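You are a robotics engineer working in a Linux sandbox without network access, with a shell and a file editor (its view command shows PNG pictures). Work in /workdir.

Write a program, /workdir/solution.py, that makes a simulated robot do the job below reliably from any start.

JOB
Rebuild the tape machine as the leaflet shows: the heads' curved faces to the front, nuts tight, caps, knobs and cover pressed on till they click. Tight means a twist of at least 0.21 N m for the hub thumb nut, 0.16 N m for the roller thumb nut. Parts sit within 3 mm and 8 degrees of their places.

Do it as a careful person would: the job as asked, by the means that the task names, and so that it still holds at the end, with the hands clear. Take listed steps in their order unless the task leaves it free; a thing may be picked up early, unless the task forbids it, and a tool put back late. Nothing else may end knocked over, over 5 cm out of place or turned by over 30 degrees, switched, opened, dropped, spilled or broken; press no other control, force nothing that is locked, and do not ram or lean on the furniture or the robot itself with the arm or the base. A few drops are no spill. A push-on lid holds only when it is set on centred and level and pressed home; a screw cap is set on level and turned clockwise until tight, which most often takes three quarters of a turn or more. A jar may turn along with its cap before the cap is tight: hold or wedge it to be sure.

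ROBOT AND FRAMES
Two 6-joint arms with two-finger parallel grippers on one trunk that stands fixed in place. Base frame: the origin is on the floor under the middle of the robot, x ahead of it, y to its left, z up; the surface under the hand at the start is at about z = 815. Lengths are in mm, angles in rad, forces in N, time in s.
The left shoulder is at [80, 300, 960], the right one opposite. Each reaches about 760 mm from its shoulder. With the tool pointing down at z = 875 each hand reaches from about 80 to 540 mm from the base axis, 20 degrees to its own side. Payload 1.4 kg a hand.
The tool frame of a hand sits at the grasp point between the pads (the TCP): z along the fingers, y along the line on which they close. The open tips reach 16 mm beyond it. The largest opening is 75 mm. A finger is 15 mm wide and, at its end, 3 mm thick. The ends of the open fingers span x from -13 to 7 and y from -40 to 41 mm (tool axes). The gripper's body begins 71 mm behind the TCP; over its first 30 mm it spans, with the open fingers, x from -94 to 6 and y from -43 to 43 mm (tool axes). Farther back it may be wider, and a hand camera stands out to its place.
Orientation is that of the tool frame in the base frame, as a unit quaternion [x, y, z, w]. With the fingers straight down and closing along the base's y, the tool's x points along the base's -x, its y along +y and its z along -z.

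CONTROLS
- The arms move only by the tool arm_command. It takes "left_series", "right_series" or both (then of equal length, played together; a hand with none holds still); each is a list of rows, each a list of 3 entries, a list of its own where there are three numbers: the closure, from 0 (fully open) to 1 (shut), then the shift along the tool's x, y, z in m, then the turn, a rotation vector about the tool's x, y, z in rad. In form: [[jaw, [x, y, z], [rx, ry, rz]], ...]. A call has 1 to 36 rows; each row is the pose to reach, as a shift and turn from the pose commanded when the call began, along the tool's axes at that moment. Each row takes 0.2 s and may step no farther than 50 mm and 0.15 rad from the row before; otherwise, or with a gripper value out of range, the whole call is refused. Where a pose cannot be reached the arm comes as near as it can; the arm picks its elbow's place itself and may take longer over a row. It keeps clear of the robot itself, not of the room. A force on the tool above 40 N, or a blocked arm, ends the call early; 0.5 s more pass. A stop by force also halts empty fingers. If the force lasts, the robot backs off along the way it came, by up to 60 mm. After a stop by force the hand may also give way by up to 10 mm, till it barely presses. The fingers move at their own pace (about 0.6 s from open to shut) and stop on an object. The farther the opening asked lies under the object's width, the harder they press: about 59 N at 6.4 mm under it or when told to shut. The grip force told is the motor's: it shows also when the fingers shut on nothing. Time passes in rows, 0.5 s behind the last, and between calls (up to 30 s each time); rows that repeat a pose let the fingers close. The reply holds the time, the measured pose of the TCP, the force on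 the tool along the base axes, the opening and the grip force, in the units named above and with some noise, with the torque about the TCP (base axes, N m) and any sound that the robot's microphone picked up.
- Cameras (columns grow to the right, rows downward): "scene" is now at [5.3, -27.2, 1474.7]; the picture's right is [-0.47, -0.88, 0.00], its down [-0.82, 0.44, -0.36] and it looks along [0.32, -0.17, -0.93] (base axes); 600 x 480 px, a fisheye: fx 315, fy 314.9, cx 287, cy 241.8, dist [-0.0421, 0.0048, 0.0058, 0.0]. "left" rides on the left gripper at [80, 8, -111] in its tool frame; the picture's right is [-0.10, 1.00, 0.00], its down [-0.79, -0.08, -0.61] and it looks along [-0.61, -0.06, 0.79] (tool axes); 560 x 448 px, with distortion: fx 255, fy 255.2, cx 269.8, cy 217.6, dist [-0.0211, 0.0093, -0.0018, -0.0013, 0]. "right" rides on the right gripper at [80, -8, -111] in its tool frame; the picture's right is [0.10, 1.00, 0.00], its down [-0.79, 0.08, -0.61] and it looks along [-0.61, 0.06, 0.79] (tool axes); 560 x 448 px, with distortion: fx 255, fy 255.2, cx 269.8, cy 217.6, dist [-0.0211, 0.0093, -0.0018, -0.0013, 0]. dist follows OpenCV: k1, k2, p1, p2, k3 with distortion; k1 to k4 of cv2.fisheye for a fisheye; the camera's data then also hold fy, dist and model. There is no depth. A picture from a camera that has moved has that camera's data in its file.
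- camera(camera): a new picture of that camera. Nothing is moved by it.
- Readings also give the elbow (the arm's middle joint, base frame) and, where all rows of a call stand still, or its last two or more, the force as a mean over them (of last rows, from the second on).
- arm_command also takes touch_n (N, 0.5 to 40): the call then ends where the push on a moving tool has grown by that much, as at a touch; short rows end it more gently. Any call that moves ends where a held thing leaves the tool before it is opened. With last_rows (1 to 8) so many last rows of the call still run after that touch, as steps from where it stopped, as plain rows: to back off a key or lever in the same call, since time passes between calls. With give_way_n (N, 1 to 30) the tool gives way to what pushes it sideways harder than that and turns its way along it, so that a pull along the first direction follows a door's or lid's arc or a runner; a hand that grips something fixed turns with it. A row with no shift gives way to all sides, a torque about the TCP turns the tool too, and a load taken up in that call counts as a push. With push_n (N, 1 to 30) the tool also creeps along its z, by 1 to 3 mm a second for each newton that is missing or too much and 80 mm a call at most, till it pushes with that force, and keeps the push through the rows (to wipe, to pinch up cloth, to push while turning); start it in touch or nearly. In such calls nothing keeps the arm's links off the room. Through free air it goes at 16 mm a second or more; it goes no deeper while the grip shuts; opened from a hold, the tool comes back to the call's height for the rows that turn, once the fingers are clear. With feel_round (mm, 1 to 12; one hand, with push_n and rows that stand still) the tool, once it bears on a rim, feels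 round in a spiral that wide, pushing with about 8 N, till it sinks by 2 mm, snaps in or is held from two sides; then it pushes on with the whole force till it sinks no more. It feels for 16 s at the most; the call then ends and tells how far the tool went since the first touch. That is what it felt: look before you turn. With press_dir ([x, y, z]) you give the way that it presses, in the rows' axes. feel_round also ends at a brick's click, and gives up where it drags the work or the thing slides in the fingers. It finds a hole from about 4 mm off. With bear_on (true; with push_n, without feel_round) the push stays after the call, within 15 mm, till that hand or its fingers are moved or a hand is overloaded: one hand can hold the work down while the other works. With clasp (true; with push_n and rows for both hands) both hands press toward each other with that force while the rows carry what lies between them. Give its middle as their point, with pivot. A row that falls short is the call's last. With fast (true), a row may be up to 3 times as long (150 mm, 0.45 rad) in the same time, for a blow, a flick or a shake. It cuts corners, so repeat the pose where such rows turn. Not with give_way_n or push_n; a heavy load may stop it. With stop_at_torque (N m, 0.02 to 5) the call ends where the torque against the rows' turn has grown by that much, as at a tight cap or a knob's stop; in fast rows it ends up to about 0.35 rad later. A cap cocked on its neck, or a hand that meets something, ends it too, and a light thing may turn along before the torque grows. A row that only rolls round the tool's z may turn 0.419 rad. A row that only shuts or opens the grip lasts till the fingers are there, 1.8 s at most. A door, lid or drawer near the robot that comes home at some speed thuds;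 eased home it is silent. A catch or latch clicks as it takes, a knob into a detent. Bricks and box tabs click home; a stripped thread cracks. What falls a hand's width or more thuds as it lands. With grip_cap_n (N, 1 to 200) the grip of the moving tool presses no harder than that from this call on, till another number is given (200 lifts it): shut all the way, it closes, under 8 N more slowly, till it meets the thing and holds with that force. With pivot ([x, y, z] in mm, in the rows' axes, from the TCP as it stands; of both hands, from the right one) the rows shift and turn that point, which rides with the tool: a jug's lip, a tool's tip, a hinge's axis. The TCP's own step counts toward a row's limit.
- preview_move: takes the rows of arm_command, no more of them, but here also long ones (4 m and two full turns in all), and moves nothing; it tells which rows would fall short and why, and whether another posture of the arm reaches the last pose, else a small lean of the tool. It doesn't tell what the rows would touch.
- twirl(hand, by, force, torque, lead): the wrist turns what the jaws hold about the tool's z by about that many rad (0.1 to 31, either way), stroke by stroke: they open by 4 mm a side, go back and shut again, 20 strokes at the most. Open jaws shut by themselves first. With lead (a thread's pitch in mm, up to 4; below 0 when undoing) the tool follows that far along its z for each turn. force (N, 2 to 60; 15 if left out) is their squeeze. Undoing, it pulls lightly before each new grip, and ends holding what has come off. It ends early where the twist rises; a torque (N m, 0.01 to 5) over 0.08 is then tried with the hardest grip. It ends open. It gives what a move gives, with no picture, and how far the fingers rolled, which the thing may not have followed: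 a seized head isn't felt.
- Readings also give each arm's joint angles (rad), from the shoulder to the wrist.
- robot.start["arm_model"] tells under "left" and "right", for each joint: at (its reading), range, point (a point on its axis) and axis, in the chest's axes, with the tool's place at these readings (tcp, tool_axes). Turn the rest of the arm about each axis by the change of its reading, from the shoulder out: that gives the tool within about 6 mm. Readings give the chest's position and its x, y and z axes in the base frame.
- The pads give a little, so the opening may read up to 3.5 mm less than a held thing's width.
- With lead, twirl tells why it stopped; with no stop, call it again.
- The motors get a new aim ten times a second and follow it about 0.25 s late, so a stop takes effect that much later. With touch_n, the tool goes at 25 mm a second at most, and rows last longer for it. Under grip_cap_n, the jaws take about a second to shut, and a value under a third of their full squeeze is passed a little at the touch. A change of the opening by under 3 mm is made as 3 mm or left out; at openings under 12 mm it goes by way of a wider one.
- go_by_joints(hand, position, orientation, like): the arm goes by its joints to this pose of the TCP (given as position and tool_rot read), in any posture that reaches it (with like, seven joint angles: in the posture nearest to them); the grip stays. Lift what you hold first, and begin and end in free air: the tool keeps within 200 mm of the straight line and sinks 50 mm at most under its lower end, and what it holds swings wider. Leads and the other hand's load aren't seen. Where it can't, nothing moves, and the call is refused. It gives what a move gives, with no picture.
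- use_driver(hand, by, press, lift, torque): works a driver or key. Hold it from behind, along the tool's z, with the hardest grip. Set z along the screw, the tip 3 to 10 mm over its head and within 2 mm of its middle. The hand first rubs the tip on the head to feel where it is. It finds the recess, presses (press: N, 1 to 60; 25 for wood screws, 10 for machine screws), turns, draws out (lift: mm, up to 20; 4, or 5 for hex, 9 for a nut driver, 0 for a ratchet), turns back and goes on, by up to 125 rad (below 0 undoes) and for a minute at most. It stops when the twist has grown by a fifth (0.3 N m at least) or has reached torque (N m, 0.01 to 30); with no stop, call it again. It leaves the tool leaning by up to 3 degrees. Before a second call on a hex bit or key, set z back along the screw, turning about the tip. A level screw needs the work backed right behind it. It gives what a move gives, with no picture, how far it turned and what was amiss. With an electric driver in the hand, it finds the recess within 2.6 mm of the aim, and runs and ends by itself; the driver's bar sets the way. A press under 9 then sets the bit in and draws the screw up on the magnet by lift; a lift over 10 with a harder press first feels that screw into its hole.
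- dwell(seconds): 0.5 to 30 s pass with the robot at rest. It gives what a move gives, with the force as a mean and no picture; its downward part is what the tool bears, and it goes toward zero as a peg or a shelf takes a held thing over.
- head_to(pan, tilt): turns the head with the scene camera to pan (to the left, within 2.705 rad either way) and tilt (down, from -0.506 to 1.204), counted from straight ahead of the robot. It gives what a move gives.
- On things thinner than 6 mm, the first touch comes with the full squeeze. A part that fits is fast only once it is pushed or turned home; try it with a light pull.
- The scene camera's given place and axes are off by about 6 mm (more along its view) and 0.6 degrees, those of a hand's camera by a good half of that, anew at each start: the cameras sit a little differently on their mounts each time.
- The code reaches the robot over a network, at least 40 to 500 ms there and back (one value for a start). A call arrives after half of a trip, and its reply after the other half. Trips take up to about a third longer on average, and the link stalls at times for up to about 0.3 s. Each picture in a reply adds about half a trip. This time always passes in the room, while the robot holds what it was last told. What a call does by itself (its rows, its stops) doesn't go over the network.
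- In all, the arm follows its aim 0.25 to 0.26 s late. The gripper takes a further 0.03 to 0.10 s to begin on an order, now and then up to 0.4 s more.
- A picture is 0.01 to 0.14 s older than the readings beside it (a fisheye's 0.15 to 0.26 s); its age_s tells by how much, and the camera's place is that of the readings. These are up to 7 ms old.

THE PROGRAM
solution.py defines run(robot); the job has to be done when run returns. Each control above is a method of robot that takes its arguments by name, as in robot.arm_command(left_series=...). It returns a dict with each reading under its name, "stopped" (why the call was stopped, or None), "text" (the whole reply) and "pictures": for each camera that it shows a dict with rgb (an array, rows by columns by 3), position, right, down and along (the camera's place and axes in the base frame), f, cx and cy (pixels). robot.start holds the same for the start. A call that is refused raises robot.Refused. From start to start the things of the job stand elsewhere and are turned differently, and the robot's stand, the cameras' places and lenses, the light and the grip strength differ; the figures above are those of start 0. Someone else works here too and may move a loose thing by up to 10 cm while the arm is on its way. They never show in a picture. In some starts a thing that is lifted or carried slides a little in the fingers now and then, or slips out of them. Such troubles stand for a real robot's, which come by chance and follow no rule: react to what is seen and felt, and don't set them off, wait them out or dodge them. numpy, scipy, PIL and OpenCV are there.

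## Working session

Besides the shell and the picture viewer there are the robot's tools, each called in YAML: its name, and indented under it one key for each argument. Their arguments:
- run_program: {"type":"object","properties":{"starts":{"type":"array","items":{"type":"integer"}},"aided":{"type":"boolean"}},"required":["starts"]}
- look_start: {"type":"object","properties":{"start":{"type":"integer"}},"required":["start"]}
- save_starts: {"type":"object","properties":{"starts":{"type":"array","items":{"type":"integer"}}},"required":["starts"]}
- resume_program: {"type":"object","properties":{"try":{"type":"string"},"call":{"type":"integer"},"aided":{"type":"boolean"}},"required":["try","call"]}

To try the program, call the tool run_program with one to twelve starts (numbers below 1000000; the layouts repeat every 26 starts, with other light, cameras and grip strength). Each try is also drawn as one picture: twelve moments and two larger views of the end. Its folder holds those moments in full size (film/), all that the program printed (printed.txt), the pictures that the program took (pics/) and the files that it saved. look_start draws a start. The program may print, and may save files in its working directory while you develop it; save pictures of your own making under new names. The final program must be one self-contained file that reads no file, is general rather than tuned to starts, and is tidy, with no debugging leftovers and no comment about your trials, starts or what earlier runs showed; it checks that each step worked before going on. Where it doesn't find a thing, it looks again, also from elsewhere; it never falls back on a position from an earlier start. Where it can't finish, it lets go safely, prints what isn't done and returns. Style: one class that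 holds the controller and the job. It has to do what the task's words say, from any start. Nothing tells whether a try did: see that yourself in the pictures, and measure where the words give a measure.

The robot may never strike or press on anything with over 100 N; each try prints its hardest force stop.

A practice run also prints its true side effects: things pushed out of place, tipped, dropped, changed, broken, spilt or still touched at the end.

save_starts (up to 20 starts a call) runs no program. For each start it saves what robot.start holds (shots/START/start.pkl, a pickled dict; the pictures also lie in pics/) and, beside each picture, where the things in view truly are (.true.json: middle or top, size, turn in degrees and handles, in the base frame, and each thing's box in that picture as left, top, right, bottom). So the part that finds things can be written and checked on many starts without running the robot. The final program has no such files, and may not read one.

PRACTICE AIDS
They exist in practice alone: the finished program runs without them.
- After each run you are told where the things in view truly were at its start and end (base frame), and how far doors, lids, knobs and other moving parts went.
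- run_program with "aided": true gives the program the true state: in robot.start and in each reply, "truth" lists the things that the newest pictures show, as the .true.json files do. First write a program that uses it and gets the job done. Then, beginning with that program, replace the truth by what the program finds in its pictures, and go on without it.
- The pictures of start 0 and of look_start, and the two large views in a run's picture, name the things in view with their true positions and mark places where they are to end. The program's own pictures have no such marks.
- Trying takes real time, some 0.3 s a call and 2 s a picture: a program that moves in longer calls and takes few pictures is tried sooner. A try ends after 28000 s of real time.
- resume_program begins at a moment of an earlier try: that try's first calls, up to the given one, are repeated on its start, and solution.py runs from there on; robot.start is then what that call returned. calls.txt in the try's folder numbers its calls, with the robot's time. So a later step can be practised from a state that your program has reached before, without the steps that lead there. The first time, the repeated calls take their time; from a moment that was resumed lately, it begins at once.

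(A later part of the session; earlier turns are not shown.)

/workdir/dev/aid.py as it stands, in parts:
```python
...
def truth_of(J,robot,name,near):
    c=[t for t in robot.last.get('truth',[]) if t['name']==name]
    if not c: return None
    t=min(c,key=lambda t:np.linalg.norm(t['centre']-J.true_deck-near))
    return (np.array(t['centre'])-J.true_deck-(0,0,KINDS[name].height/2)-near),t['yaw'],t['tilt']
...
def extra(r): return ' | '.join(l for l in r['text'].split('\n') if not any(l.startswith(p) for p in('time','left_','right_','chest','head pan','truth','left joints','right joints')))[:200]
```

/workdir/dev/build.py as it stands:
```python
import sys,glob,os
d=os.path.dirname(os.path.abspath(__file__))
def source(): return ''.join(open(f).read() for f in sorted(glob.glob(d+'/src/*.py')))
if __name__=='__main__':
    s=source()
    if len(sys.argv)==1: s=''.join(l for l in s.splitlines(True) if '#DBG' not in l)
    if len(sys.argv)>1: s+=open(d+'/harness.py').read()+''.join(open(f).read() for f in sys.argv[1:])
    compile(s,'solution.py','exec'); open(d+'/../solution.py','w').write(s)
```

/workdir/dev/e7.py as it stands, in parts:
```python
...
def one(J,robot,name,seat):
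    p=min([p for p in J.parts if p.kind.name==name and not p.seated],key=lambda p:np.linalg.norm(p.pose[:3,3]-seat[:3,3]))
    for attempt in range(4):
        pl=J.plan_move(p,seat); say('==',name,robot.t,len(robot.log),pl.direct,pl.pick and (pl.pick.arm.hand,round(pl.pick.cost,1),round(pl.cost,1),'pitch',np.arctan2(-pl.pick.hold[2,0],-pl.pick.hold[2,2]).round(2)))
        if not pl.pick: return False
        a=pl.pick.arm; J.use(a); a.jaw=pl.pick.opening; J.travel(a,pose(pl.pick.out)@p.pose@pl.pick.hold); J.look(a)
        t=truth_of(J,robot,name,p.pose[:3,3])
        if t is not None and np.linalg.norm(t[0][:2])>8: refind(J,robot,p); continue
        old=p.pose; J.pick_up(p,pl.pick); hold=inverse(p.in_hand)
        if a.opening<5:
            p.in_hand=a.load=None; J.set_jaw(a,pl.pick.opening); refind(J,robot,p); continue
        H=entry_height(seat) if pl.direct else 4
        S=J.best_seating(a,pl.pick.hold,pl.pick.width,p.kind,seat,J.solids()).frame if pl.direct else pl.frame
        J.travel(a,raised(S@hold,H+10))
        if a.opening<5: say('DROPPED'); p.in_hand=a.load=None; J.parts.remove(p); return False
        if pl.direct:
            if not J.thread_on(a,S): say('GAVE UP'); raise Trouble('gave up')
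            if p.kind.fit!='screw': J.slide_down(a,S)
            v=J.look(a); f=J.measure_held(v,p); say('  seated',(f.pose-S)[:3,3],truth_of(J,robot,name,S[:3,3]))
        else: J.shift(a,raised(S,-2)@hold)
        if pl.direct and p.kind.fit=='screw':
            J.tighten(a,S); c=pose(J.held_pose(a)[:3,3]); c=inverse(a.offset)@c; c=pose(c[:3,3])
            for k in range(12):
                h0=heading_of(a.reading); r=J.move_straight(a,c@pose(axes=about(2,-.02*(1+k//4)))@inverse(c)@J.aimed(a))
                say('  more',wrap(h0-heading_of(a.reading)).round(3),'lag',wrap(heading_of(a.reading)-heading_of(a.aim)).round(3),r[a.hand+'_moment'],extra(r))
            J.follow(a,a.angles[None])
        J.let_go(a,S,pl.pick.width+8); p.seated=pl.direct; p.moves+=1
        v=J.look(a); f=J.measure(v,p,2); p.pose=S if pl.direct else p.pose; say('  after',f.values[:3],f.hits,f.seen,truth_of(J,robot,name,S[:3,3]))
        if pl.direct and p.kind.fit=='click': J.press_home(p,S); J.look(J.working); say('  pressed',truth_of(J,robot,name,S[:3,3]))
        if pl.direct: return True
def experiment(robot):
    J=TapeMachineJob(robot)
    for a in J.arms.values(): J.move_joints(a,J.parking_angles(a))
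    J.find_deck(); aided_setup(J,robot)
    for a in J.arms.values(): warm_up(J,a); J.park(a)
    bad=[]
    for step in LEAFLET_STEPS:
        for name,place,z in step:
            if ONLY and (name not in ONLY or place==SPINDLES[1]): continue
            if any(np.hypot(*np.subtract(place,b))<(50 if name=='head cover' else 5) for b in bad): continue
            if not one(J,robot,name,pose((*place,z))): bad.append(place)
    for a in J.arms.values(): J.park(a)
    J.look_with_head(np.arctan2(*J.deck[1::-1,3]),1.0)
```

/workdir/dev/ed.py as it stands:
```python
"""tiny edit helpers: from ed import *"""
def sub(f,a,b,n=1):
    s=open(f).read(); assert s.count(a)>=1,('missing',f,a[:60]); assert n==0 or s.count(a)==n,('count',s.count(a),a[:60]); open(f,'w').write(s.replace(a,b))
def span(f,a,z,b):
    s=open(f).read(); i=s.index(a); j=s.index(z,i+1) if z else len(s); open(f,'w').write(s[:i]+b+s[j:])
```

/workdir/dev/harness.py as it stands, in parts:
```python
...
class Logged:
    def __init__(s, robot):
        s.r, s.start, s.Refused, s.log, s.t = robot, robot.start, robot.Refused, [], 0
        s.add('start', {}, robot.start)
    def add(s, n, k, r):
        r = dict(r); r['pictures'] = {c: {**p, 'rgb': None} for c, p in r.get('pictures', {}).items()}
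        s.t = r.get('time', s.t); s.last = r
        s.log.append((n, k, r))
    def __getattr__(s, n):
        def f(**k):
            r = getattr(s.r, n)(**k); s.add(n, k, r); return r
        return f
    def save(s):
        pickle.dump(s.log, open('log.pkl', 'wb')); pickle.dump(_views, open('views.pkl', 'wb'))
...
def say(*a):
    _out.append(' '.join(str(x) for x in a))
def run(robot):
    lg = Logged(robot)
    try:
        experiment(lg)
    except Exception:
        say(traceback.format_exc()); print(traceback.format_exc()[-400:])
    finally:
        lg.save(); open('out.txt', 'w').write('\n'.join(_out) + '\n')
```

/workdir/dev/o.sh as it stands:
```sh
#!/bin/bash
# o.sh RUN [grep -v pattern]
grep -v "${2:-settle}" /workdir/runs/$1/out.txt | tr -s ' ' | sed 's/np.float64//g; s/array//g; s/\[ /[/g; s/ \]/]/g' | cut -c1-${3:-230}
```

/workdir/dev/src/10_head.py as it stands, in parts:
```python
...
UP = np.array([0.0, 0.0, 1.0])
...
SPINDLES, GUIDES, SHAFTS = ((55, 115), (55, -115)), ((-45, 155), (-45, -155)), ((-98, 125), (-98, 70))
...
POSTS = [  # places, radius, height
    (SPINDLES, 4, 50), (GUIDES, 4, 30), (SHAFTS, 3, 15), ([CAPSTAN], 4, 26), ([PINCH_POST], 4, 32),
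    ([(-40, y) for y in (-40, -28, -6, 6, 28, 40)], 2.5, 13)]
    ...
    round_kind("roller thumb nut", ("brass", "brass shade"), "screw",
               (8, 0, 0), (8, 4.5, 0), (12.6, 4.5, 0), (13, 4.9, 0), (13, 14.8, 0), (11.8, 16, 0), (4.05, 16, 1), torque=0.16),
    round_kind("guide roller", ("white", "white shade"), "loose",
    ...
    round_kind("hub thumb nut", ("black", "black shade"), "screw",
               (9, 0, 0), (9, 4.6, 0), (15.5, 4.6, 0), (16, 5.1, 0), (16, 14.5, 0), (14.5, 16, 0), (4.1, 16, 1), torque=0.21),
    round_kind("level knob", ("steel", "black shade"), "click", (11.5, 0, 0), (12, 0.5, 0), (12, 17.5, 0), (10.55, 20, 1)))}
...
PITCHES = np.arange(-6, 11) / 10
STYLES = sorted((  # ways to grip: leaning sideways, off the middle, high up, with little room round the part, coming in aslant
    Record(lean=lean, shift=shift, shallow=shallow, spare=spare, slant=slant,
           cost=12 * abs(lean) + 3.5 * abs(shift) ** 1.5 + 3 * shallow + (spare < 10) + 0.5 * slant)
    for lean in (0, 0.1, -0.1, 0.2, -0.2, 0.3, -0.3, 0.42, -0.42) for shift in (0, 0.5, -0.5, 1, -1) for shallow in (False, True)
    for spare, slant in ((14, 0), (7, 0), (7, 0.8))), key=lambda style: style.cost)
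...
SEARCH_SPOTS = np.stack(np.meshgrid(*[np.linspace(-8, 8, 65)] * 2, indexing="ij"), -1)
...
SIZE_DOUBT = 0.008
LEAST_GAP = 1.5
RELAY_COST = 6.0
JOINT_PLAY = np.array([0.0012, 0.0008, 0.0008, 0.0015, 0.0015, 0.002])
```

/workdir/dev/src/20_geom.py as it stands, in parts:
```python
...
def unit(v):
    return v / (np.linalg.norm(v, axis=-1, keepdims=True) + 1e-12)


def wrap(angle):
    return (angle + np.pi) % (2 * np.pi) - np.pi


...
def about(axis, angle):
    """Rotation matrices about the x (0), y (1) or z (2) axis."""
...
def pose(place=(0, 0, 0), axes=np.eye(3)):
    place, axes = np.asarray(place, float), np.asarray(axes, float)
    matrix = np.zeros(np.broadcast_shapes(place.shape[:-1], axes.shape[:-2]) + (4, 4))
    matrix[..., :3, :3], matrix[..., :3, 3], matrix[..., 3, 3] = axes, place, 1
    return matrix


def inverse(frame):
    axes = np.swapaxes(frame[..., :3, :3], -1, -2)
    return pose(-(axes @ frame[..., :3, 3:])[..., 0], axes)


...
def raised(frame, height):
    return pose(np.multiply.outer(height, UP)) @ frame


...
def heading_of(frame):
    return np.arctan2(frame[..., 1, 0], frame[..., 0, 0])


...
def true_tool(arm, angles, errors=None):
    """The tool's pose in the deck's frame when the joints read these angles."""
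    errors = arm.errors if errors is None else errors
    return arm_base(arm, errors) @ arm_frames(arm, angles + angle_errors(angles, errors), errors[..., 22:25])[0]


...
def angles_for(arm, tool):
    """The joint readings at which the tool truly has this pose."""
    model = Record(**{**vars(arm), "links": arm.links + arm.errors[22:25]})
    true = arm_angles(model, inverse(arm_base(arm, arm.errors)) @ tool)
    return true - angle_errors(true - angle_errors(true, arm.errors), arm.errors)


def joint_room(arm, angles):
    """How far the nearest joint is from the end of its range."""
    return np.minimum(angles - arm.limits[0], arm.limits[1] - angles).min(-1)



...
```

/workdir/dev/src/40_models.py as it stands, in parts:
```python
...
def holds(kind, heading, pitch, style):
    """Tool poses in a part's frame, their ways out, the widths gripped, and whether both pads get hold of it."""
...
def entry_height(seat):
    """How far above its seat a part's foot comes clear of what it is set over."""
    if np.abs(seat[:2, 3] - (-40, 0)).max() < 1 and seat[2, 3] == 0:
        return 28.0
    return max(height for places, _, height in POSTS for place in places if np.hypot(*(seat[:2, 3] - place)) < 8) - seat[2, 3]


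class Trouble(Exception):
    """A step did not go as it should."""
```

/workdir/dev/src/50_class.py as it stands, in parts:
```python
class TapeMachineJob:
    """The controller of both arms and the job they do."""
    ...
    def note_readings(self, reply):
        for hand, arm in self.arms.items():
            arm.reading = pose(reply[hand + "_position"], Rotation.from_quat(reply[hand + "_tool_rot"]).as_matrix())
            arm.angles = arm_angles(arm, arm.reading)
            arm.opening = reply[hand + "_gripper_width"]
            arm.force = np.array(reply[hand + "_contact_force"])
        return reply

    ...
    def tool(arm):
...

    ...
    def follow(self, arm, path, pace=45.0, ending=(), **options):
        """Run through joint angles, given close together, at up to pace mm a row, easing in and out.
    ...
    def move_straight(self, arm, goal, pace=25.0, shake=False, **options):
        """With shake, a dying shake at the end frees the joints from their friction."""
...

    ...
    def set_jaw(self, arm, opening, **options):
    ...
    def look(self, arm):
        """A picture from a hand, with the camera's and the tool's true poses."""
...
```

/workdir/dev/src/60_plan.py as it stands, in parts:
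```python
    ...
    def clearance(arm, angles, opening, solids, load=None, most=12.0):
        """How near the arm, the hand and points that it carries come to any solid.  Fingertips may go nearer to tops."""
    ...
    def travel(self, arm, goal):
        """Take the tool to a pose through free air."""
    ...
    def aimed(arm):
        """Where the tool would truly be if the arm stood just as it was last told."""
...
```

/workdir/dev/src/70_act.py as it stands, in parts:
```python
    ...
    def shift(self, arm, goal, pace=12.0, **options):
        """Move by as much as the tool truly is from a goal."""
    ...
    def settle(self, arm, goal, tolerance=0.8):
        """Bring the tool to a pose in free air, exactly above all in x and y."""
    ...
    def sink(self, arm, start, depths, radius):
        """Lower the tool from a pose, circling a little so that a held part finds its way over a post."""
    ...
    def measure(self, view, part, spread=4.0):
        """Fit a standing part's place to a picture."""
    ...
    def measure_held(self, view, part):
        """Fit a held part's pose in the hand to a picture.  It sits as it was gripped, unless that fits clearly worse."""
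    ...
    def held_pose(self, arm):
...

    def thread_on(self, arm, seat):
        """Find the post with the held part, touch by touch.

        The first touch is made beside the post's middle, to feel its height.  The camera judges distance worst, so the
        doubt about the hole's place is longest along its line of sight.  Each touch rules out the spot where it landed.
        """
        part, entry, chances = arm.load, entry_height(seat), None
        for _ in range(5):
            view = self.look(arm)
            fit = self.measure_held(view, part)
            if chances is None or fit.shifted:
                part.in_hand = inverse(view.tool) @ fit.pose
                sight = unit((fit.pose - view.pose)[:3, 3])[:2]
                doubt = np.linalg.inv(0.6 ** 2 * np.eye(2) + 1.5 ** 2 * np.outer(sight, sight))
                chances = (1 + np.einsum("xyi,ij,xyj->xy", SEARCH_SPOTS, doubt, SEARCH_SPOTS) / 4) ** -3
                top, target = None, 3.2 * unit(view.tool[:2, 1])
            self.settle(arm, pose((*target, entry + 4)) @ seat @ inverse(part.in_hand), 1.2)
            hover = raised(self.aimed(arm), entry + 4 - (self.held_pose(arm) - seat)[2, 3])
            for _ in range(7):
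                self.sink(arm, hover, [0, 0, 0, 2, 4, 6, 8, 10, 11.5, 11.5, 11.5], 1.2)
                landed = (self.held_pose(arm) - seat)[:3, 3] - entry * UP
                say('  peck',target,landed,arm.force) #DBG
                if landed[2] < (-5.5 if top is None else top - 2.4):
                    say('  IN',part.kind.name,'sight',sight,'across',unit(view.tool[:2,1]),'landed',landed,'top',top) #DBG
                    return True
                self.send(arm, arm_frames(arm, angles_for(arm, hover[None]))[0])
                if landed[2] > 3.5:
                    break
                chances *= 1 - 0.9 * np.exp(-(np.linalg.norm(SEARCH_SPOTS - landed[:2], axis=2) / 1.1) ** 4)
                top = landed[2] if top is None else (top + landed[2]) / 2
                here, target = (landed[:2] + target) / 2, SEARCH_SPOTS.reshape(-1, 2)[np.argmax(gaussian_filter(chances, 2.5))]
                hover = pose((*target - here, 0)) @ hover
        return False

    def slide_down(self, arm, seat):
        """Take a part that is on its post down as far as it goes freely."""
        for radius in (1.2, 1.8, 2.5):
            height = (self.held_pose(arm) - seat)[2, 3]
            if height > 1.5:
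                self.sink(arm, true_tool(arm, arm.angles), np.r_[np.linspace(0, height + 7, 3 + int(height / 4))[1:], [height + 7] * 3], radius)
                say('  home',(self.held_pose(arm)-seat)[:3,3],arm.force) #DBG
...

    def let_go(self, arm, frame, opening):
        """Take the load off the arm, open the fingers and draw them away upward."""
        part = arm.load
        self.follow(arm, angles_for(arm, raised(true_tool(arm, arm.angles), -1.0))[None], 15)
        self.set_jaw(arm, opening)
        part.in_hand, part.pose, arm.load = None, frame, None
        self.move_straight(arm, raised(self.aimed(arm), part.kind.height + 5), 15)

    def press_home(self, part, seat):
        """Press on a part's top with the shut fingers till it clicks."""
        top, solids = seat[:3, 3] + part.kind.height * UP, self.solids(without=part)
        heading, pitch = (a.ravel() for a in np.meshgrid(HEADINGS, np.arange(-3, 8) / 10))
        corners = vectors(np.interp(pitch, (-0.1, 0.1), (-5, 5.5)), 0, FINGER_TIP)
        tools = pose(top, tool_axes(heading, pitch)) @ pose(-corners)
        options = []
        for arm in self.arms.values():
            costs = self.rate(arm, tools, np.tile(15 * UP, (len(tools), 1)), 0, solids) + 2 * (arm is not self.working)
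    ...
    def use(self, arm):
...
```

```bash
cd /workdir/dev; for n in 12 13 16; do echo; ./o.sh 021_start$n 'settle\|^left\|^right\|measure\|down\|grip\|peck\|held' 130 | awk '/turn/{if($2%3!=0 && $0!~/STOP/) next} {print}' | sed 's/None//g'; done
```

```text
layout 12 (424.0, -78.0)
== pinch roller 44.9 20 True ('right', (5.9), (6.2), 'pitch', (-0.4))
 IN pinch roller sight [-0.03 0.19] across [-0.99 0.13] landed [1.51 1.1 -5.58] top -2.862191642233405
 home [2.59 0.99 15.01] [0. 3. 9.5]
 home [1.92 0.31 -3.16] [-0.7 -0.2 2.6]
 seated [0.31 0.53 -2.8] (([1., 0., 0.]), -53.0, 1)
 after [0.23 -0.33 -0.27] 100 100 (([1., 0., 0.]), -53.0, 0)
== roller thumb nut 121.7 56 True ('right', (0.2), (0.4), 'pitch', (0.0))
 IN roller thumb nut sight [0.49 0.28] across [-0.38 0.92] landed [1.96 0.47 -4.79] top -1.2564847802845414
 seated [0.62 0.38 7.24] 
 range -1.1 1.1
 turn 0 1.1 sunk 0.17 [3.6 -0.8 6.96] lag 0.005 [0.0, -0.13, 0.03] [0.2 0.9 2.4] 24.8  
 turn 3 2.19 sunk 2.36 [1.91 0.33 3.31] lag 0.009 [0.25, -0.22, 0.0] [0.7 -0.1 0.5] 24.5  
 turn 6 2.18 sunk 4.04 [2.71 0.34 1.85] lag 0.015 [-0.05, 0.32, 0.08] [8.1 1.4 0.6] 25.0  
 turn 9 2.19 sunk 6.38 [2.14 0.37 0.08] lag 0.005 [0.04, 0.01, 0.07] [0.6 0.2 2.] 24.5  
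 turn 12 0.67 sunk 7.9 [1.59 -0.99 -1.44] lag 0.0 [-0.11, -0.17, 0.0] [1. 0.9 -0.8] 25.0 STOP 
 more 0.009 lag 0.011 [0.06, -0.03, 0.06] 
 more 0.017 lag 0.014 [-0.03, 0.17, 0.05] 
 more 0.018 lag 0.016 [0.07, 0.22, 0.12] 
 more 0.02 lag 0.016 [0.08, 0.35, 0.08] 
 more 0.032 lag 0.024 [0.01, 0.33, 0.1] 
 more 0.043 lag 0.021 [0.07, 0.39, 0.05] 
 more 0.043 lag 0.018 [0.05, 0.09, 0.09] 
 more 0.04 lag 0.018 [0.01, 0.22, 0.08] 
 more 0.059 lag 0.019 [-0.05, 0.21, 0.08] 
 more 0.061 lag 0.019 [0.15, 0.12, 0.06] 
 more 0.062 lag 0.017 [0.08, 0.19, 0.07] 
 more 0.062 lag 0.015 [0.04, 0.14, 0.13] 
 after [1.54 -0.88 0.31] 60 64 
== reel table 361.3 144 True ('left', (0.3), (1.2), 'pitch', (0.3))
 IN reel table sight [0.58 -0.48] across [0.6 0.8] landed [-0.7 0.38 -4.72] top 2.0697936215945916
 home [-0.5 0.41 -0.12] [-3.3 2. 2.4]
 seated [-0.41 0.09 -0.08] (([1., 0., 0.]), 15.0, 1)
 after [0.54 0.45 -0.1] 106 138 (([1., 0., 0.]), 15.0, 0)
== hub adaptor 410.8 167 True ('left', (0.3), (2.3), 'pitch', (0.6))
 IN hub adaptor sight [0.69 -0.57] across [0.61 0.79] landed [0.27 1.06 -2.57] top 2.612411082561181
 home [0.96 0.17 0.76] [0.3 -0.4 3.]
 seated [0.76 -0.81 -0.42] (([1., 0., 1.]), -136.0, 1)
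 after [0.06 -0.12 -0.08] 166 196 (([1., 0., 0.]), -136.0, 0)
== hub thumb nut 454.4 189 True ('left', (0.9), (1.6), 'pitch', (-0.3))
 IN hub thumb nut sight [-0.25 -0.16] across [0.61 -0.79] landed [-0. 0.79 -3.11] top 1.085679951772164
 seated [-0.04 -0.18 6.78] (([1., 0., 7.]), 23.0, 0)
 range -0.2 0.3
 turn 0 0.2 sunk 0.01 [0.57 0.8 6.92] lag -0.001 [0.02, 0.25, 0.01] [2.2 -2. 1.9] 30.0  
 turn 3 0.48 sunk -0.1 [1.89 1.55 11.03] lag 0.019 [-0.31, -0.22, 0.05] [-0.5 -0.7 1.1] 30.5  
 turn 6 0.49 sunk -0.84 [1.65 1.37 12.56] lag 0.013 [0.11, -0.12, 0.09] [5.3 -6.6 0.7] 30.8  
 turn 9 0.49 sunk -0.36 [1.87 1.95 12.24] lag 0.015 [-0.1, 0.04, 0.11] [-5.3 3.6 1.6] 30.8  
 turn 12 0.49 sunk -0.17 [0.65 1.01 11.41] lag 0.014 [-0.17, -0.03, 0.03] [1.8 -1.8 2.3] 30.5  
 turn 15 0.49 sunk -0.6 [1.13 0.49 10.32] lag 0.006 [0.24, 0.43, 0.08] [8.7 -7. 2.4] 30.0  
 turn 18 0.48 sunk -0.39 [0.85 0.97 11.52] lag 0.016 [-0.21, 0.09, 0.07] [1.1 -1.1 2.] 30.2  
 turn 21 0.48 sunk 0.28 [1.06 0.9 11.43] lag 0.019 [-0.14, 0.06, 0.05] [2.4 -2. 3.3] 30.5  
 turn 24 0.49 sunk 0.31 [1.45 1.55 12.25] lag 0.006 [0.0, -0.05, 0.11] [-6.9 4.6 1.3] 30.8  
 turn 27 0.48 sunk 0.38 [0.64 0.9 11.41] lag 0.014 [-0.11, 0.07, 0.11] [1.3 -1.5 2.] 30.5  
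 turn 30 0.49 sunk 0.32 [1.24 0.87 11.32] lag 0.014 [-0.15, 0.1, -0.01] [0.4 -1.7 2.3] 30.5  
 turn 33 0.49 sunk 1.16 [0.89 1.37 11.12] lag 0.006 [0.04, 0.13, 0.01] [-2.3 2.7 2.5] 30.2  
 turn 36 0.48 sunk 1.26 [0.74 0.79 11.43] lag 0.022 [-0.27, -0.19, 0.02] [-0.8 0.8 2.2] 30.0  
 turn 39 0.49 sunk 1.33 [0.37 0.77 11.42] lag 0.019 [-0.23, -0.01, 0.03] [0.6 -1.1 2.6] 30.5  
 more 0.016 lag 0.022 [-0.27, -0.1, 0.04] 
 more 0.017 lag 0.026 [-0.33, -0.16, 0.01] 
 more 0.021 lag 0.025 [-0.22, -0.07, 0.03] 
 more 0.021 lag 0.024 [-0.23, -0.05, 0.1] 
 more 0.033 lag 0.031 [-0.17, -0.01, 0.07] 
 more 0.0 lag 0.071 [-0.32, -0.04, -0.02] left hand out of reach, approached as far as the arm can: row 3 (row 3: joint 6 at its e
 more 0.006 lag 0.105 [-0.25, -0.03, 0.01] left hand out of reach, approached as far as the arm can: row 3 (row 3: joint 6 at its 
 more -0.002 lag 0.147 [-0.49, -0.07, 0.09] 
 more 0.0 lag 0.207 [-0.42, -0.05, 0.0] left hand out of reach, approached as far as the arm can: row 3 (row 3: joint 6 at its end
 more -0.002 lag 0.269 [-0.35, 0.1, -0.01] left hand out of reach, approached as far as the arm can: row 3 (row 3: joint 6 at its 
 more 0.004 lag 0.325 [-0.44, 0.01, 0.02] left hand out of reach, approached as far as the arm can: row 3 (row 3: joint 6 at its e
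 more 0.0 lag 0.385 [-0.39, -0.02, -0.03] left hand out of reach, approached as far as the arm can: row 3 (row 3: joint 6 at its e
 after [-0.19 0.15 0.35] 64 66 (([1., 0., 4.]), 20.0, 0)

layout 13 (424.0, 122.0)
== pinch roller 37.9 20 True ('right', (5.4), (6.4), 'pitch', (0.0))
 IN pinch roller sight [-0.06 0.5] across [-1. 0.] landed [-0.22 1.64 -5.31] top -1.5615928291339063
 home [0.65 2.51 17.26] [2. 2.1 9.]
 home [0.85 2.51 17.3] [0.9 2. 8.5]
 seated [0.59 1.74 18.79] (([1., 0., 20.]), 165.0, 2)
 after [-0.83 0.87 -0.05] 30 98 (([2., 0., 20.]), 165.0, 1)
== roller thumb nut 118.1 61 True ('right', (0.2), (0.4), 'pitch', (0.1))
 IN roller thumb nut sight [0.33 0.51] across [-0.8 0.61] landed [-1.38 -0.73 -9.41] top -4.646459294658325
 seated [-1.58 -2.81 0.76] 
 range -1.1 1.1
 turn 0 1.1 sunk -0.22 [-0.49 -0.45 2.63] lag 0.006 [0.01, -0.04, 0.06] [-3.2 -2.7 0.4] 25.0  
 turn 3 2.2 sunk 2.74 [-0.37 0.55 -1.37] lag 0.006 [-0.33, 0.04, 0.01] [2.7 2.8 1.3] 24.3  
 turn 4 1.28 sunk 3.1 [-1.09 -2.89 -1.87] lag 0.0 [-0.16, 0.17, -0.07] [-0.5 -0.5 0.6] 24.6 STOP 
 more 0.004 lag 0.016 [-0.1, 0.07, 0.06] 
 more 0.003 lag 0.033 [-0.08, 0.14, 0.16] 
 more 0.014 lag 0.039 [-0.01, 0.25, 0.27] 
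 more 0.015 lag 0.044 [-0.07, 0.3, 0.25] 
 more 0.036 lag 0.048 [-0.05, 0.3, 0.35] 
 more 0.032 lag 0.056 [-0.1, 0.19, 0.38] 
 more 0.051 lag 0.046 [0.12, 0.3, 0.42] 
 more 0.05 lag 0.036 [0.05, 0.19, 0.16] 
 more 0.05 lag 0.046 [0.06, 0.21, 0.27] 
 more 0.053 lag 0.053 [-0.12, 0.45, 0.34] 
 more 0.051 lag 0.062 [-0.21, 0.19, 0.45] 
 more 0.087 lag 0.034 [-0.08, -0.11, 0.13] 
 after [5.12 1.85 0.41] 47 64 
== reel table 243.1 121 False ('left', (1.0), (10.2), 'pitch', (0.9))
 after [0.19 1.26 1.24] 31 111 (([-9., 2., 0.]), 150.0, 0)
== reel table 278.3 139 True ('left', (0.8), (1.7), 'pitch', (0.1))
 refound [204. -380.]
== reel table 289.1 145 True ('right', (2.2), (14.2), 'pitch', (0.9))
 IN reel table sight [0.33 0.93] across [-0.93 0.37] landed [-0.95 2.57 -7.85] top 
 home [-1.03 5.41 36.16] [-6.1 -8.5 9.3]
 home [-1.04 6.15 36.66] [1.5 -2.5 10.3]
 seated [0.53 2.28 40.19] (([1., 1., 40.]), -20.0, 2)
 after [-0.94 -0.17 -0.28] 92 118 (([1., 0., 0.]), -18.0, 0)
== hub adaptor 336.7 169 True ('left', (0.0), (0.0), 'pitch', (0.1))
 IN hub adaptor sight [0.6 -0.15] across [0.14 0.99] landed [0.07 -1.07 -3.95] top 1.3976937766796862
 home [0.48 -1.19 24.79] [-3.6 0.6 9.]
 home [0.5 -1.72 -0.02] [-2.1 0.8 1.9]
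 seated [0.26 -0.52 0.19] (([1., 0., 1.]), -112.0, 1)
 after [0.13 -0.52 -0.04] 153 213 (([1., 0., 0.]), -112.0, 0)
== hub thumb nut 401.7 202 True ('left', (0.2), (0.4), 'pitch', (0.1))
 IN hub thumb nut sight [0.62 -0.16] across [0.13 0.99] landed [0.11 -0.66 -2.85] top 1.34789397826448
 seated [0.48 -0.32 6.57] (([1., 0., 7.]), -136.0, 0)
 range -1.1 1.1
 turn 0 1.09 sunk 0.35 [0.02 -0.76 6.69] lag 0.007 [-0.04, 0.42, 0.09] [3.6 0.8 3.9] 30.6  
 turn 3 2.18 sunk 0.87 [-1.45 2.75 6.54] lag 0.006 [-0.08, 0.18, -0.01] [3.9 1.6 -0.2] 30.6  
 turn 6 2.18 sunk 1.41 [-1.3 2.44 6.07] lag 0.007 [-0.01, -0.05, 0.06] [0.1 0.9 1.3] 30.6  
 turn 9 2.17 sunk 2.63 [-1.39 2.78 3.69] lag 0.01 [0.1, 0.02, 0.04] [-0.9 0.5 -0.5] 30.4  
 turn 12 2.18 sunk 3.52 [-1.03 2. 3.77] lag 0.007 [-0.04, 0.26, 0.04] [3.7 -1.5 2.6] 30.9  
 turn 15 2.17 sunk 3.91 [-1.05 1.85 2.87] lag 0.01 [0.12, -0.4, 0.0] [0.4 -0.2 0.2] 30.2  
 turn 17 1.68 sunk 4.21 [-2.73 2.05 3.95] lag 0.0 [-0.05, 0.27, -0.1] [-1. 0.3 -0.3] 30.7 STOP 
 more 0.004 lag 0.015 [-0.08, 0.1, 0.08] 
 more 0.002 lag 0.034 [-0.25, 0.12, 0.2] 
 more 0.011 lag 0.043 [-0.13, 0.07, 0.32] 
 more 0.013 lag 0.049 [0.2, -0.16, 0.3] 
 more 0.032 lag 0.057 [-0.15, 0.07, 0.39] 
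 more 0.038 lag 0.059 [-0.13, 0.14, 0.38] 
 more 0.036 lag 0.063 [-0.1, 0.08, 0.44] 
 more 0.046 lag 0.057 [0.06, -0.07, 0.38] 
 more 0.057 lag 0.059 [0.18, -0.21, 0.31] 
 more 0.05 lag 0.069 [-0.15, 0.12, 0.43] 
 more 0.054 lag 0.075 [0.2, -0.29, 0.45] 
 more 0.058 lag 0.077 [-0.08, 0.23, 0.61] 
 after [0.3 -0.18 -0.09] 69 72 (([1., 0., 0.]), -139.0, 0)

layout 16 (524.0, -128.0)
== pinch roller 38.3 20 True ('right', (0.2), (1.0), 'pitch', (0.0))
 IN pinch roller sight [0.51 0.12] across [-0.13 0.99] landed [0.13 -0.3 -6.27] top -1.5713050396152362
 home [2.03 0.64 17.6] [1.2 1.2 9.3]
 home [2.14 0.55 17.65] [0.6 -0.5 9.4]
 seated [2.07 0.59 18.1] (([1., 0., 20.]), -151.0, 2)
 after [0.31 0.35 -0.24] 101 101 (([1., 0., 0.]), -151.0, 0)
== roller thumb nut 74.2 42 True ('right', (0.2), (0.4), 'pitch', (0.0))
 IN roller thumb nut sight [0.52 0.12] across [-0.14 0.99] landed [0.32 -0.09 -4.48] top -0.5844003348725337
 seated [0.03 -0.16 8.04] 
 range -1.1 1.1
 turn 0 1.09 sunk 0.3 [0.68 0.78 7.58] lag 0.012 [0.12, -0.2, 0.01] [1.2 -0.6 2.3] 24.5  
 turn 3 2.19 sunk 1.89 [-0.32 1.66 5.86] lag 0.012 [0.15, -0.14, 0.03] [-0.3 -0.1 0.3] 24.5  
 turn 6 2.18 sunk 4.15 [-0.23 1.66 3.36] lag 0.014 [0.08, -0.06, 0.03] [-0.8 -0.6 -0.2] 25.0  
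 turn 9 2.19 sunk 6.63 [0.42 1.01 -0.42] lag 0.01 [-0.04, 0.11, 0.08] [0.3 0.4 2.3] 24.5  
 turn 12 1.63 sunk 8.33 [-2.02 1.16 -1.68] lag 0.0 [-0.13, 0.19, -0.09] [-2.9 -0.8 0.5] 24.7 STOP 
 more 0.008 lag 0.012 [-0.27, 0.28, 0.04] 
 more 0.01 lag 0.022 [-0.04, 0.02, 0.08] 
 more 0.016 lag 0.025 [0.02, -0.14, 0.04] 
 more 0.022 lag 0.023 [0.09, -0.2, 0.06] 
 more 0.035 lag 0.028 [0.04, -0.17, 0.06] 
 more 0.043 lag 0.025 [-0.04, 0.14, 0.11] 
 more 0.037 lag 0.028 [0.09, -0.06, 0.05] 
 more 0.041 lag 0.026 [0.0, -0.09, 0.1] 
 more 0.067 lag 0.019 [0.01, 0.06, 0.12] 
 more 0.053 lag 0.026 [0.15, -0.18, 0.1] 
 more 0.058 lag 0.029 [-0.04, -0.11, 0.09] 
 more 0.065 lag 0.024 [-0.05, 0.08, 0.15] 
 after [-0.33 -1.24 0.34] 63 64 
== reel table 279.9 124 True ('left', (2.0), (9.7), 'pitch', (0.8))
 refound [167. 407.]
== reel table 298.4 131 True ('left', (1.9), (4.7), 'pitch', (0.6))
 IN reel table sight [0.76 -0.5] across [0.5 0.87] landed [0.73 -1.13 -6.22] top -0.3716253589398839
 home [1.48 -1.8 -1.72] [2.3 -1.5 2.2]
 seated [1.3 -1.21 -1.54] (([1., -1., 1.]), 74.0, 1)
 after [1.01 0.13 -0.49] 85 122 (([1., -1., 0.]), 74.0, 0)
== hub adaptor 388.9 178 True ('right', (1.7), (3.6), 'pitch', (0.6))
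 IN hub adaptor sight [0.75 0.48] across [-0.51 0.86] landed [0.37 -0.38 -4.7] top 1.1589008867693091
 home [0.96 1.22 -1.26] [2. 1.5 1.4]
 seated [0.51 0.38 0.06] (([1., 0., 0.]), -141.0, 1)
 after [-0.23 -0.27 -0.16] 159 198 (([1., 0., 0.]), -141.0, 0)
== hub thumb nut 464.2 217 True ('left', (1.8), (4.5), 'pitch', (0.6))
 IN hub thumb nut sight [0.75 -0.5] across [0.5 0.87] landed [1.15 -1.86 -3.61] top 0.3617612176432714
 seated [2.19 -1.05 5.96] (([1., 0., 7.]), -105.0, 0)
 range -0.5 0.45
 turn 0 0.49 sunk -0.34 [0.97 -1.33 7.08] lag 0.013 [0.14, 0.22, 0.04] [5.5 -2.5 1.9] 30.0  
 turn 3 0.94 sunk 0.55 [1.38 -1.96 9.06] lag 0.007 [-0.03, -0.04, 0.08] [1.8 -1.6 1.3] 30.7  
 turn 6 0.94 sunk 2.25 [0.66 -1.94 6.44] lag 0.009 [-0.15, -0.02, 0.09] [-5.8 2.6 -1.1] 30.7  
 turn 9 0.93 sunk 3.56 [0.48 -1.51 5.26] lag 0.015 [-0.2, -0.02, 0.13] [-9.4 5. -0.4] 30.0  
 turn 12 0.94 sunk 4.26 [0.1 -1.61 3.66] lag 0.004 [0.03, 0.28, 0.1] [11.3 -6.1 2.8] 30.7  
 turn 15 0.94 sunk 4.06 [1.24 -2.15 4.8] lag 0.011 [0.01, 0.23, 0.1] [9. -4.8 2.9] 30.7  
 turn 18 0.94 sunk 4.56 [0.18 -2.65 4.25] lag 0.008 [-0.17, 0.03, 0.04] [4.7 -1.2 1.4] 30.0  
 turn 21 0.94 sunk 5.46 [0.52 -1.46 2.18] lag 0.007 [-0.12, -0.15, 0.06] [-14. 6.9 0.] 30.7  
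 turn 24 0.93 sunk 7.19 [-0.51 -1.2 1.65] lag 0.015 [-0.06, 0.07, 0.07] [-4.3 2.1 0.3] 30.5  
 turn 27 0.94 sunk 8.48 [-0.43 -0.4 0.11] lag 0.011 [-0.12, 0.01, 0.07] [0.2 1.1 1.4] 30.0  
 turn 30 0.94 sunk 10.23 [-0.89 -0.69 -1.12] lag 0.007 [-0.11, -0.22, 0.06] [-15.1 7.1 0.3] 30.7  
 turn 33 0.94 sunk 12.32 [0.25 -1.47 -3.41] lag 0.011 [-0.1, -0.2, 0.09] [-4.8 2.8 -0.5] 30.5  
 turn 36 0.94 sunk 13.61 [-0.97 -0.35 -3.49] lag 0.006 [-0.08, -0.12, 0.05] [-7.3 4.7 0.7] 30.0  
 turn 39 0.93 sunk 14.98 [-2.57 2.45 -5.4] lag 0.018 [0.03, -0.33, 0.14] [-15.4 8.3 0.9] 29.3  
 more 0.02 lag 0.018 [-0.05, 0.17, 0.06] 
 more 0.018 lag 0.021 [-0.03, -0.18, 0.07] 
 more 0.015 lag 0.026 [-0.01, -0.1, 0.01] 
 more 0.028 lag 0.018 [-0.12, 0.11, 0.05] 
 more 0.04 lag 0.018 [-0.09, 0.0, 0.05] 
 more 0.036 lag 0.022 [0.0, -0.05, 0.03] 
 more 0.041 lag 0.021 [-0.05, 0.06, 0.07] 
 more 0.033 lag 0.028 [-0.07, 0.15, 0.11] 
 more 0.066 lag 0.022 [-0.07, 0.32, 0.09] 
 more 0.066 lag 0.015 [-0.13, 0.46, 0.13] 
 more 0.069 lag 0.006 [-0.11, 0.52, 0.16] 
 more 0.077 lag -0.011 [-0.04, 0.63, 0.19] 
 after [-0.11 -0.08 -0.19] 76 77 (([1., 0., 0.]), -81.0, 0)
```

```bash
cd /workdir/dev
python3 - <<'E'
from ed import *
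f='src/10_head.py'
sub(f,'(SPINDLES, 4, 50)','(SPINDLES, 4, 52)')
sub(f,'(4.05, 16, 1), torque=0.16)','(4.05, 16, 1), floor=3.5, torque=0.16)')
sub(f,'(4.1, 16, 1), torque=0.21)','(4.1, 16, 1), floor=3.5, torque=0.21)')
sub(f,'LEAST_GAP = 1.5','LEAST_GAP = 1.5\nTHREAD_PITCH = 1.0\nARC_STEP = 0.05')
f='src/50_class.py'
sub(f,'''            arm.force = np.array(reply[hand + "_contact_force"])''','''            arm.force, arm.moment = np.array(reply[hand + "_contact_force"]), np.array(reply[hand + "_moment"])''')
f='src/70_act.py'
span(f,'    def thread_on(','    def let_go(','''    def thread_on(self, arm, seat):
        """Find the post with the held part, touch by touch.  Returns the tool's aim with the part just on it.

        The first touch is made beside the post's middle, to feel its height.  The camera judges distance worst, so the
        doubt about the hole's place is longest along its line of sight.  Each touch rules out the spot where it landed.
        """
        part, entry, chances = arm.load, entry_height(seat), None
        for _ in range(5):
            view = self.look(arm)
            fit = self.measure_held(view, part)
            if chances is None or fit.shifted:
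                part.in_hand = inverse(view.tool) @ fit.pose
                sight = unit((fit.pose - view.pose)[:3, 3])[:2]
                doubt = np.linalg.inv(0.6 ** 2 * np.eye(2) + 1.5 ** 2 * np.outer(sight, sight))
                chances = (1 + np.einsum("xyi,ij,xyj->xy", SEARCH_SPOTS, doubt, SEARCH_SPOTS) / 4) ** -3
                top, target = None, 3.2 * unit(view.tool[:2, 1])
            self.settle(arm, pose((*target, entry + 4)) @ seat @ inverse(part.in_hand), 1.5)
            hover = raised(self.aimed(arm), entry + 4 - (self.held_pose(arm) - seat)[2, 3])
            for _ in range(7):
                self.sink(arm, hover, [0, 0, 0, 2, 4, 6, 8, 10, 11.5, 11.5, 11.5], 1.2)
                landed = (self.held_pose(arm) - seat)[:3, 3] - entry * UP
                say('  peck',target,landed,arm.force) #DBG
                if landed[2] < (-5.5 if top is None else top - 2.4):
                    say('  IN',part.kind.name,'sight',sight,'across',unit(view.tool[:2,1]),'landed',landed,'top',top) #DBG
                    part.in_hand = inverse(self.tool(arm)) @ raised(self.held_pose(arm), -(top or 0))
                    return raised(hover, -4 + landed[2])
                self.sink(arm, hover, [0], 0)
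                if landed[2] > 3.5:
                    break
                chances *= 1 - 0.9 * np.exp(-(np.linalg.norm(SEARCH_SPOTS - landed[:2], axis=2) / 1.1) ** 4)
                top = landed[2] if top is None else (top + landed[2]) / 2
                here, target = (landed[:2] + target) / 2, SEARCH_SPOTS.reshape(-1, 2)[np.argmax(gaussian_filter(chances, 2.5))]
                hover = pose((*target - here, 0)) @ hover
        raise Trouble("the part did not go onto its post")

    def slide_down(self, arm, seat, aim):
        """Take a part down its post.  Where it catches on a shoulder, lift it a little and try to one side."""
        height, aside, catches = (self.held_pose(arm) - seat)[2, 3], np.eye(4), 0
        while height > 2 and catches < 12:
            depth = min(height + 6, 13)
            self.sink(arm, aside @ aim, np.r_[[-2] * 2 * (catches > 0), np.linspace(0, depth, 7)[1:], depth, depth], 1.2)
            sunk = height - (self.held_pose(arm) - seat)[2, 3]
            say('  home',(self.held_pose(arm)-seat)[:3,3],arm.force) #DBG
            height, aim = height - sunk, raised(aim, -sunk)
            if sunk < min(height + sunk, depth) - 4 or sunk < 1:
                catches += 1
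                if height < 8 and catches > 2:
                    break
                aside = pose(about(2, 2.4 * catches) @ (0.8 + 0.15 * catches, 0, 0))

    def turning_arc(self, kind, seat):
        """The hand that can turn a nut farthest in one stroke, and its tool's poses along that stroke."""
        headings, solids, best = -np.arange(0, 4 * np.pi, ARC_STEP), self.solids(), (-np.inf, None, None)
        solids = [solid for solid in solids if np.hypot(*(solid[:2] - seat[:2, 3])) > 3 or solid[7] < seat[2, 3] + 1]
        for arm in self.arms.values():
            for pitch in PITCHES[3:]:
                tools = seat @ holds(kind, headings, pitch, STYLES[0])[0]
                angles = angles_for(arm, tools)
                free = (joint_room(arm, angles) > 0.12) & (joint_room(arm, angles_for(arm, raised(tools, 35))) > 0.03)
                if free.any():
                    free[free] = self.clearance(arm, angles[free], kind.grip + 10, solids) > 2
                ends = np.flatnonzero(np.diff(np.r_[False, free, False])).reshape(-1, 2)
                for first, last in ends:
                    score = min((last - first) * ARC_STEP, 2.7) * (1 - 0.3 * abs(pitch)) * (1 + 0.15 * (arm is self.working))
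                    spare = max(0, (last - first - 54) // 2)
                    if score > best[0]:
                        best = (score, arm, tools[first + spare:last - spare])
        if best[0] < 0.2:
            raise Trouble("no hand can turn the nut")
        return best[1:]

    def twist_felt(self, arm, seat):
        """The torque on the hand about an upright axis."""
        lever = self.deck[:3, :3] @ (self.tool(arm) - seat)[:3, 3] / 1000
        return (arm.moment + np.cross(lever, arm.force))[2]

    def tighten(self, part, seat):
        """Turn a nut clockwise, stroke by stroke; once the twist rises, in small steps till it is well over the mark."""
        kind = part.kind
        arm, arc = self.turning_arc(kind, seat)
        height, at = (part.pose - seat)[2, 3], len(arc) // 2
        say('  arc',arm.hand,len(arc)*ARC_STEP,np.arccos(-arc[0,2,2]),height) #DBG
        self.use(arm)
        arm.jaw = kind.grip + 10
        self.travel(arm, raised(arc[at], height + 18))
        self.look(arm)
        self.settle(arm, raised(arc[at], height + 12), 1.2)
        self.shift(arm, raised(arc[at], height))
        arc = inverse(arm.offset) @ arc
        self.set_jaw(arm, 0)
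        free, wary, firm, turned = [0.06], 0, 0, 0.0
        while firm < 2 and turned < 80:
            if at == len(arc) - 1:
                self.set_jaw(arm, kind.grip + 10)
                self.follow(arm, angles_for(arm, raised(arc[::-1], height)), 28)
                self.set_jaw(arm, 0)
                at = 0
            last = at + 1 if wary else len(arc) - 1
            path = angles_for(arm, raised(arc[at + 1:last + 1], height - (3 if turned < 6 else 1)))
            if self.follow(arm, path, 28, **({} if wary else {"stop_at_torque": 0.35}))["stopped"]:
                wary, last = 8, at + np.argmin(np.abs(wrap(heading_of(arc[at:]) - heading_of(true_tool(arm, arm.angles)))))
            twist = self.twist_felt(arm, seat) - np.median(free)
            if not wary:
                free.append(twist + np.median(free))
            wary, firm = 6 if twist > 0.15 else max(wary - 1, 0), firm + 1 if twist > 1.5 * kind.torque else 0
            turned, height = turned + (last - at) * ARC_STEP, max(0, height - (last - at) * ARC_STEP * THREAD_PITCH / (2 * np.pi))
            at = last
            say('  turn',round(turned,2),'h',round(height,1),'twist',twist.round(2),np.median(free).round(2),(self.tool(arm)-arm.offset@arc[at])[:3,3],arm.force,arm.opening,wary,extra(self.robot.last)[-30:]*('heard' in self.robot.last['text'])) #DBG
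        if hasattr(self,'after_tight'): self.after_tight(arm,arc,at,seat,part) #DBG
        self.let_go(arm, part, raised(seat, height))
        return firm == 2

''')
span(f,'    def let_go(','    def press_home(','''    def let_go(self, arm, part, frame):
        """Take the strain off the arm, open the fingers and draw them away upward."""
        self.follow(arm, angles_for(arm, raised(true_tool(arm, arm.angles), -1.0))[None], 15)
        self.set_jaw(arm, arm.opening + 9)
        part.in_hand, part.pose, arm.load = None, frame, None
        self.move_straight(arm, raised(self.aimed(arm), part.kind.height + 5), 15)

''')
s=open('e7.py').read()
a=s.index("        if pl.direct:\n"); b=s.index("        if pl.direct: return True")
s=s[:a]+'''        if pl.direct:
            aim=J.thread_on(a,S)
            if p.kind.fit!='screw': J.slide_down(a,S,aim)
        else: J.shift(a,raised(S,-2)@hold)
        J.let_go(a,p,raised(S,(J.held_pose(a)-S)[2,3]) if pl.direct and p.kind.fit!='loose' else S); p.seated=pl.direct; p.moves+=1
        old=p.pose; v=J.look(a); f=J.measure(v,p,2); p.pose=old if pl.direct else p.pose; say('  after',f.values[:3],f.hits,f.seen,truth_of(J,robot,name,S[:3,3]))
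        if pl.direct and p.kind.fit=='screw': J.tighten(p,S); J.look(J.working); say('  tightened',truth_of(J,robot,name,S[:3,3]))
        if pl.direct and p.kind.fit=='click': J.press_home(p,S); p.pose=S; J.look(J.working); say('  pressed',truth_of(J,robot,name,S[:3,3]))
'''+s[b:]
s=s.replace("    J=TapeMachineJob(robot)\n",'''    J=TapeMachineJob(robot)
    def after_tight(a,arc,at,S,p):
        for k in range(16):
            if k%4==0: J.look(a); say('  truth',truth_of(J,robot,p.kind.name,S[:3,3]),'hand',np.degrees(heading_of(J.tool(a))).round(1))
            if at>len(arc)-3: J.follow(a,a.angles[None]); J.set_jaw(a,p.kind.grip+10); J.follow(a,angles_for(a,arc[::-1]),28); J.set_jaw(a,0); at=0; say('  regrip')
            at+=2; r=J.follow(a,angles_for(a,arc[at:at+1]),28); say('  more',J.twist_felt(a,S).round(2),'lag',wrap(heading_of(a.reading)-heading_of(a.aim)).round(3),extra(r))
    J.after_tight=after_tight
''')
open('e7.py','w').write(s)
E
python3 build.py aid.py e7.py && echo ok
```

```text
ok
```

```bash
cd /workdir/dev; python3 - <<'E'
from ed import *
sub('harness.py',"        def f(**k):\n            r = getattr(s.r, n)(**k); s.add(n, k, r); return r","        def f(**k):\n            t=time.time(); r = getattr(s.r, n)(**k); s.real[n]=s.real.get(n,0)+time.time()-t; s.add(n, k, r); return r")
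sub('harness.py',"        s.add('start', {}, robot.start)","        s.real={}; s.t0=time.time(); s.add('start', {}, robot.start)")
sub('harness.py',"        lg.save();","        say('REAL',round(time.time()-lg.t0),{k:round(v) for k,v in lg.real.items()},'cpu',round(time.process_time()),'sim',lg.t); lg.save();")
E
python3 build.py aid.py e7.py && echo ok
```

```text
ok
```

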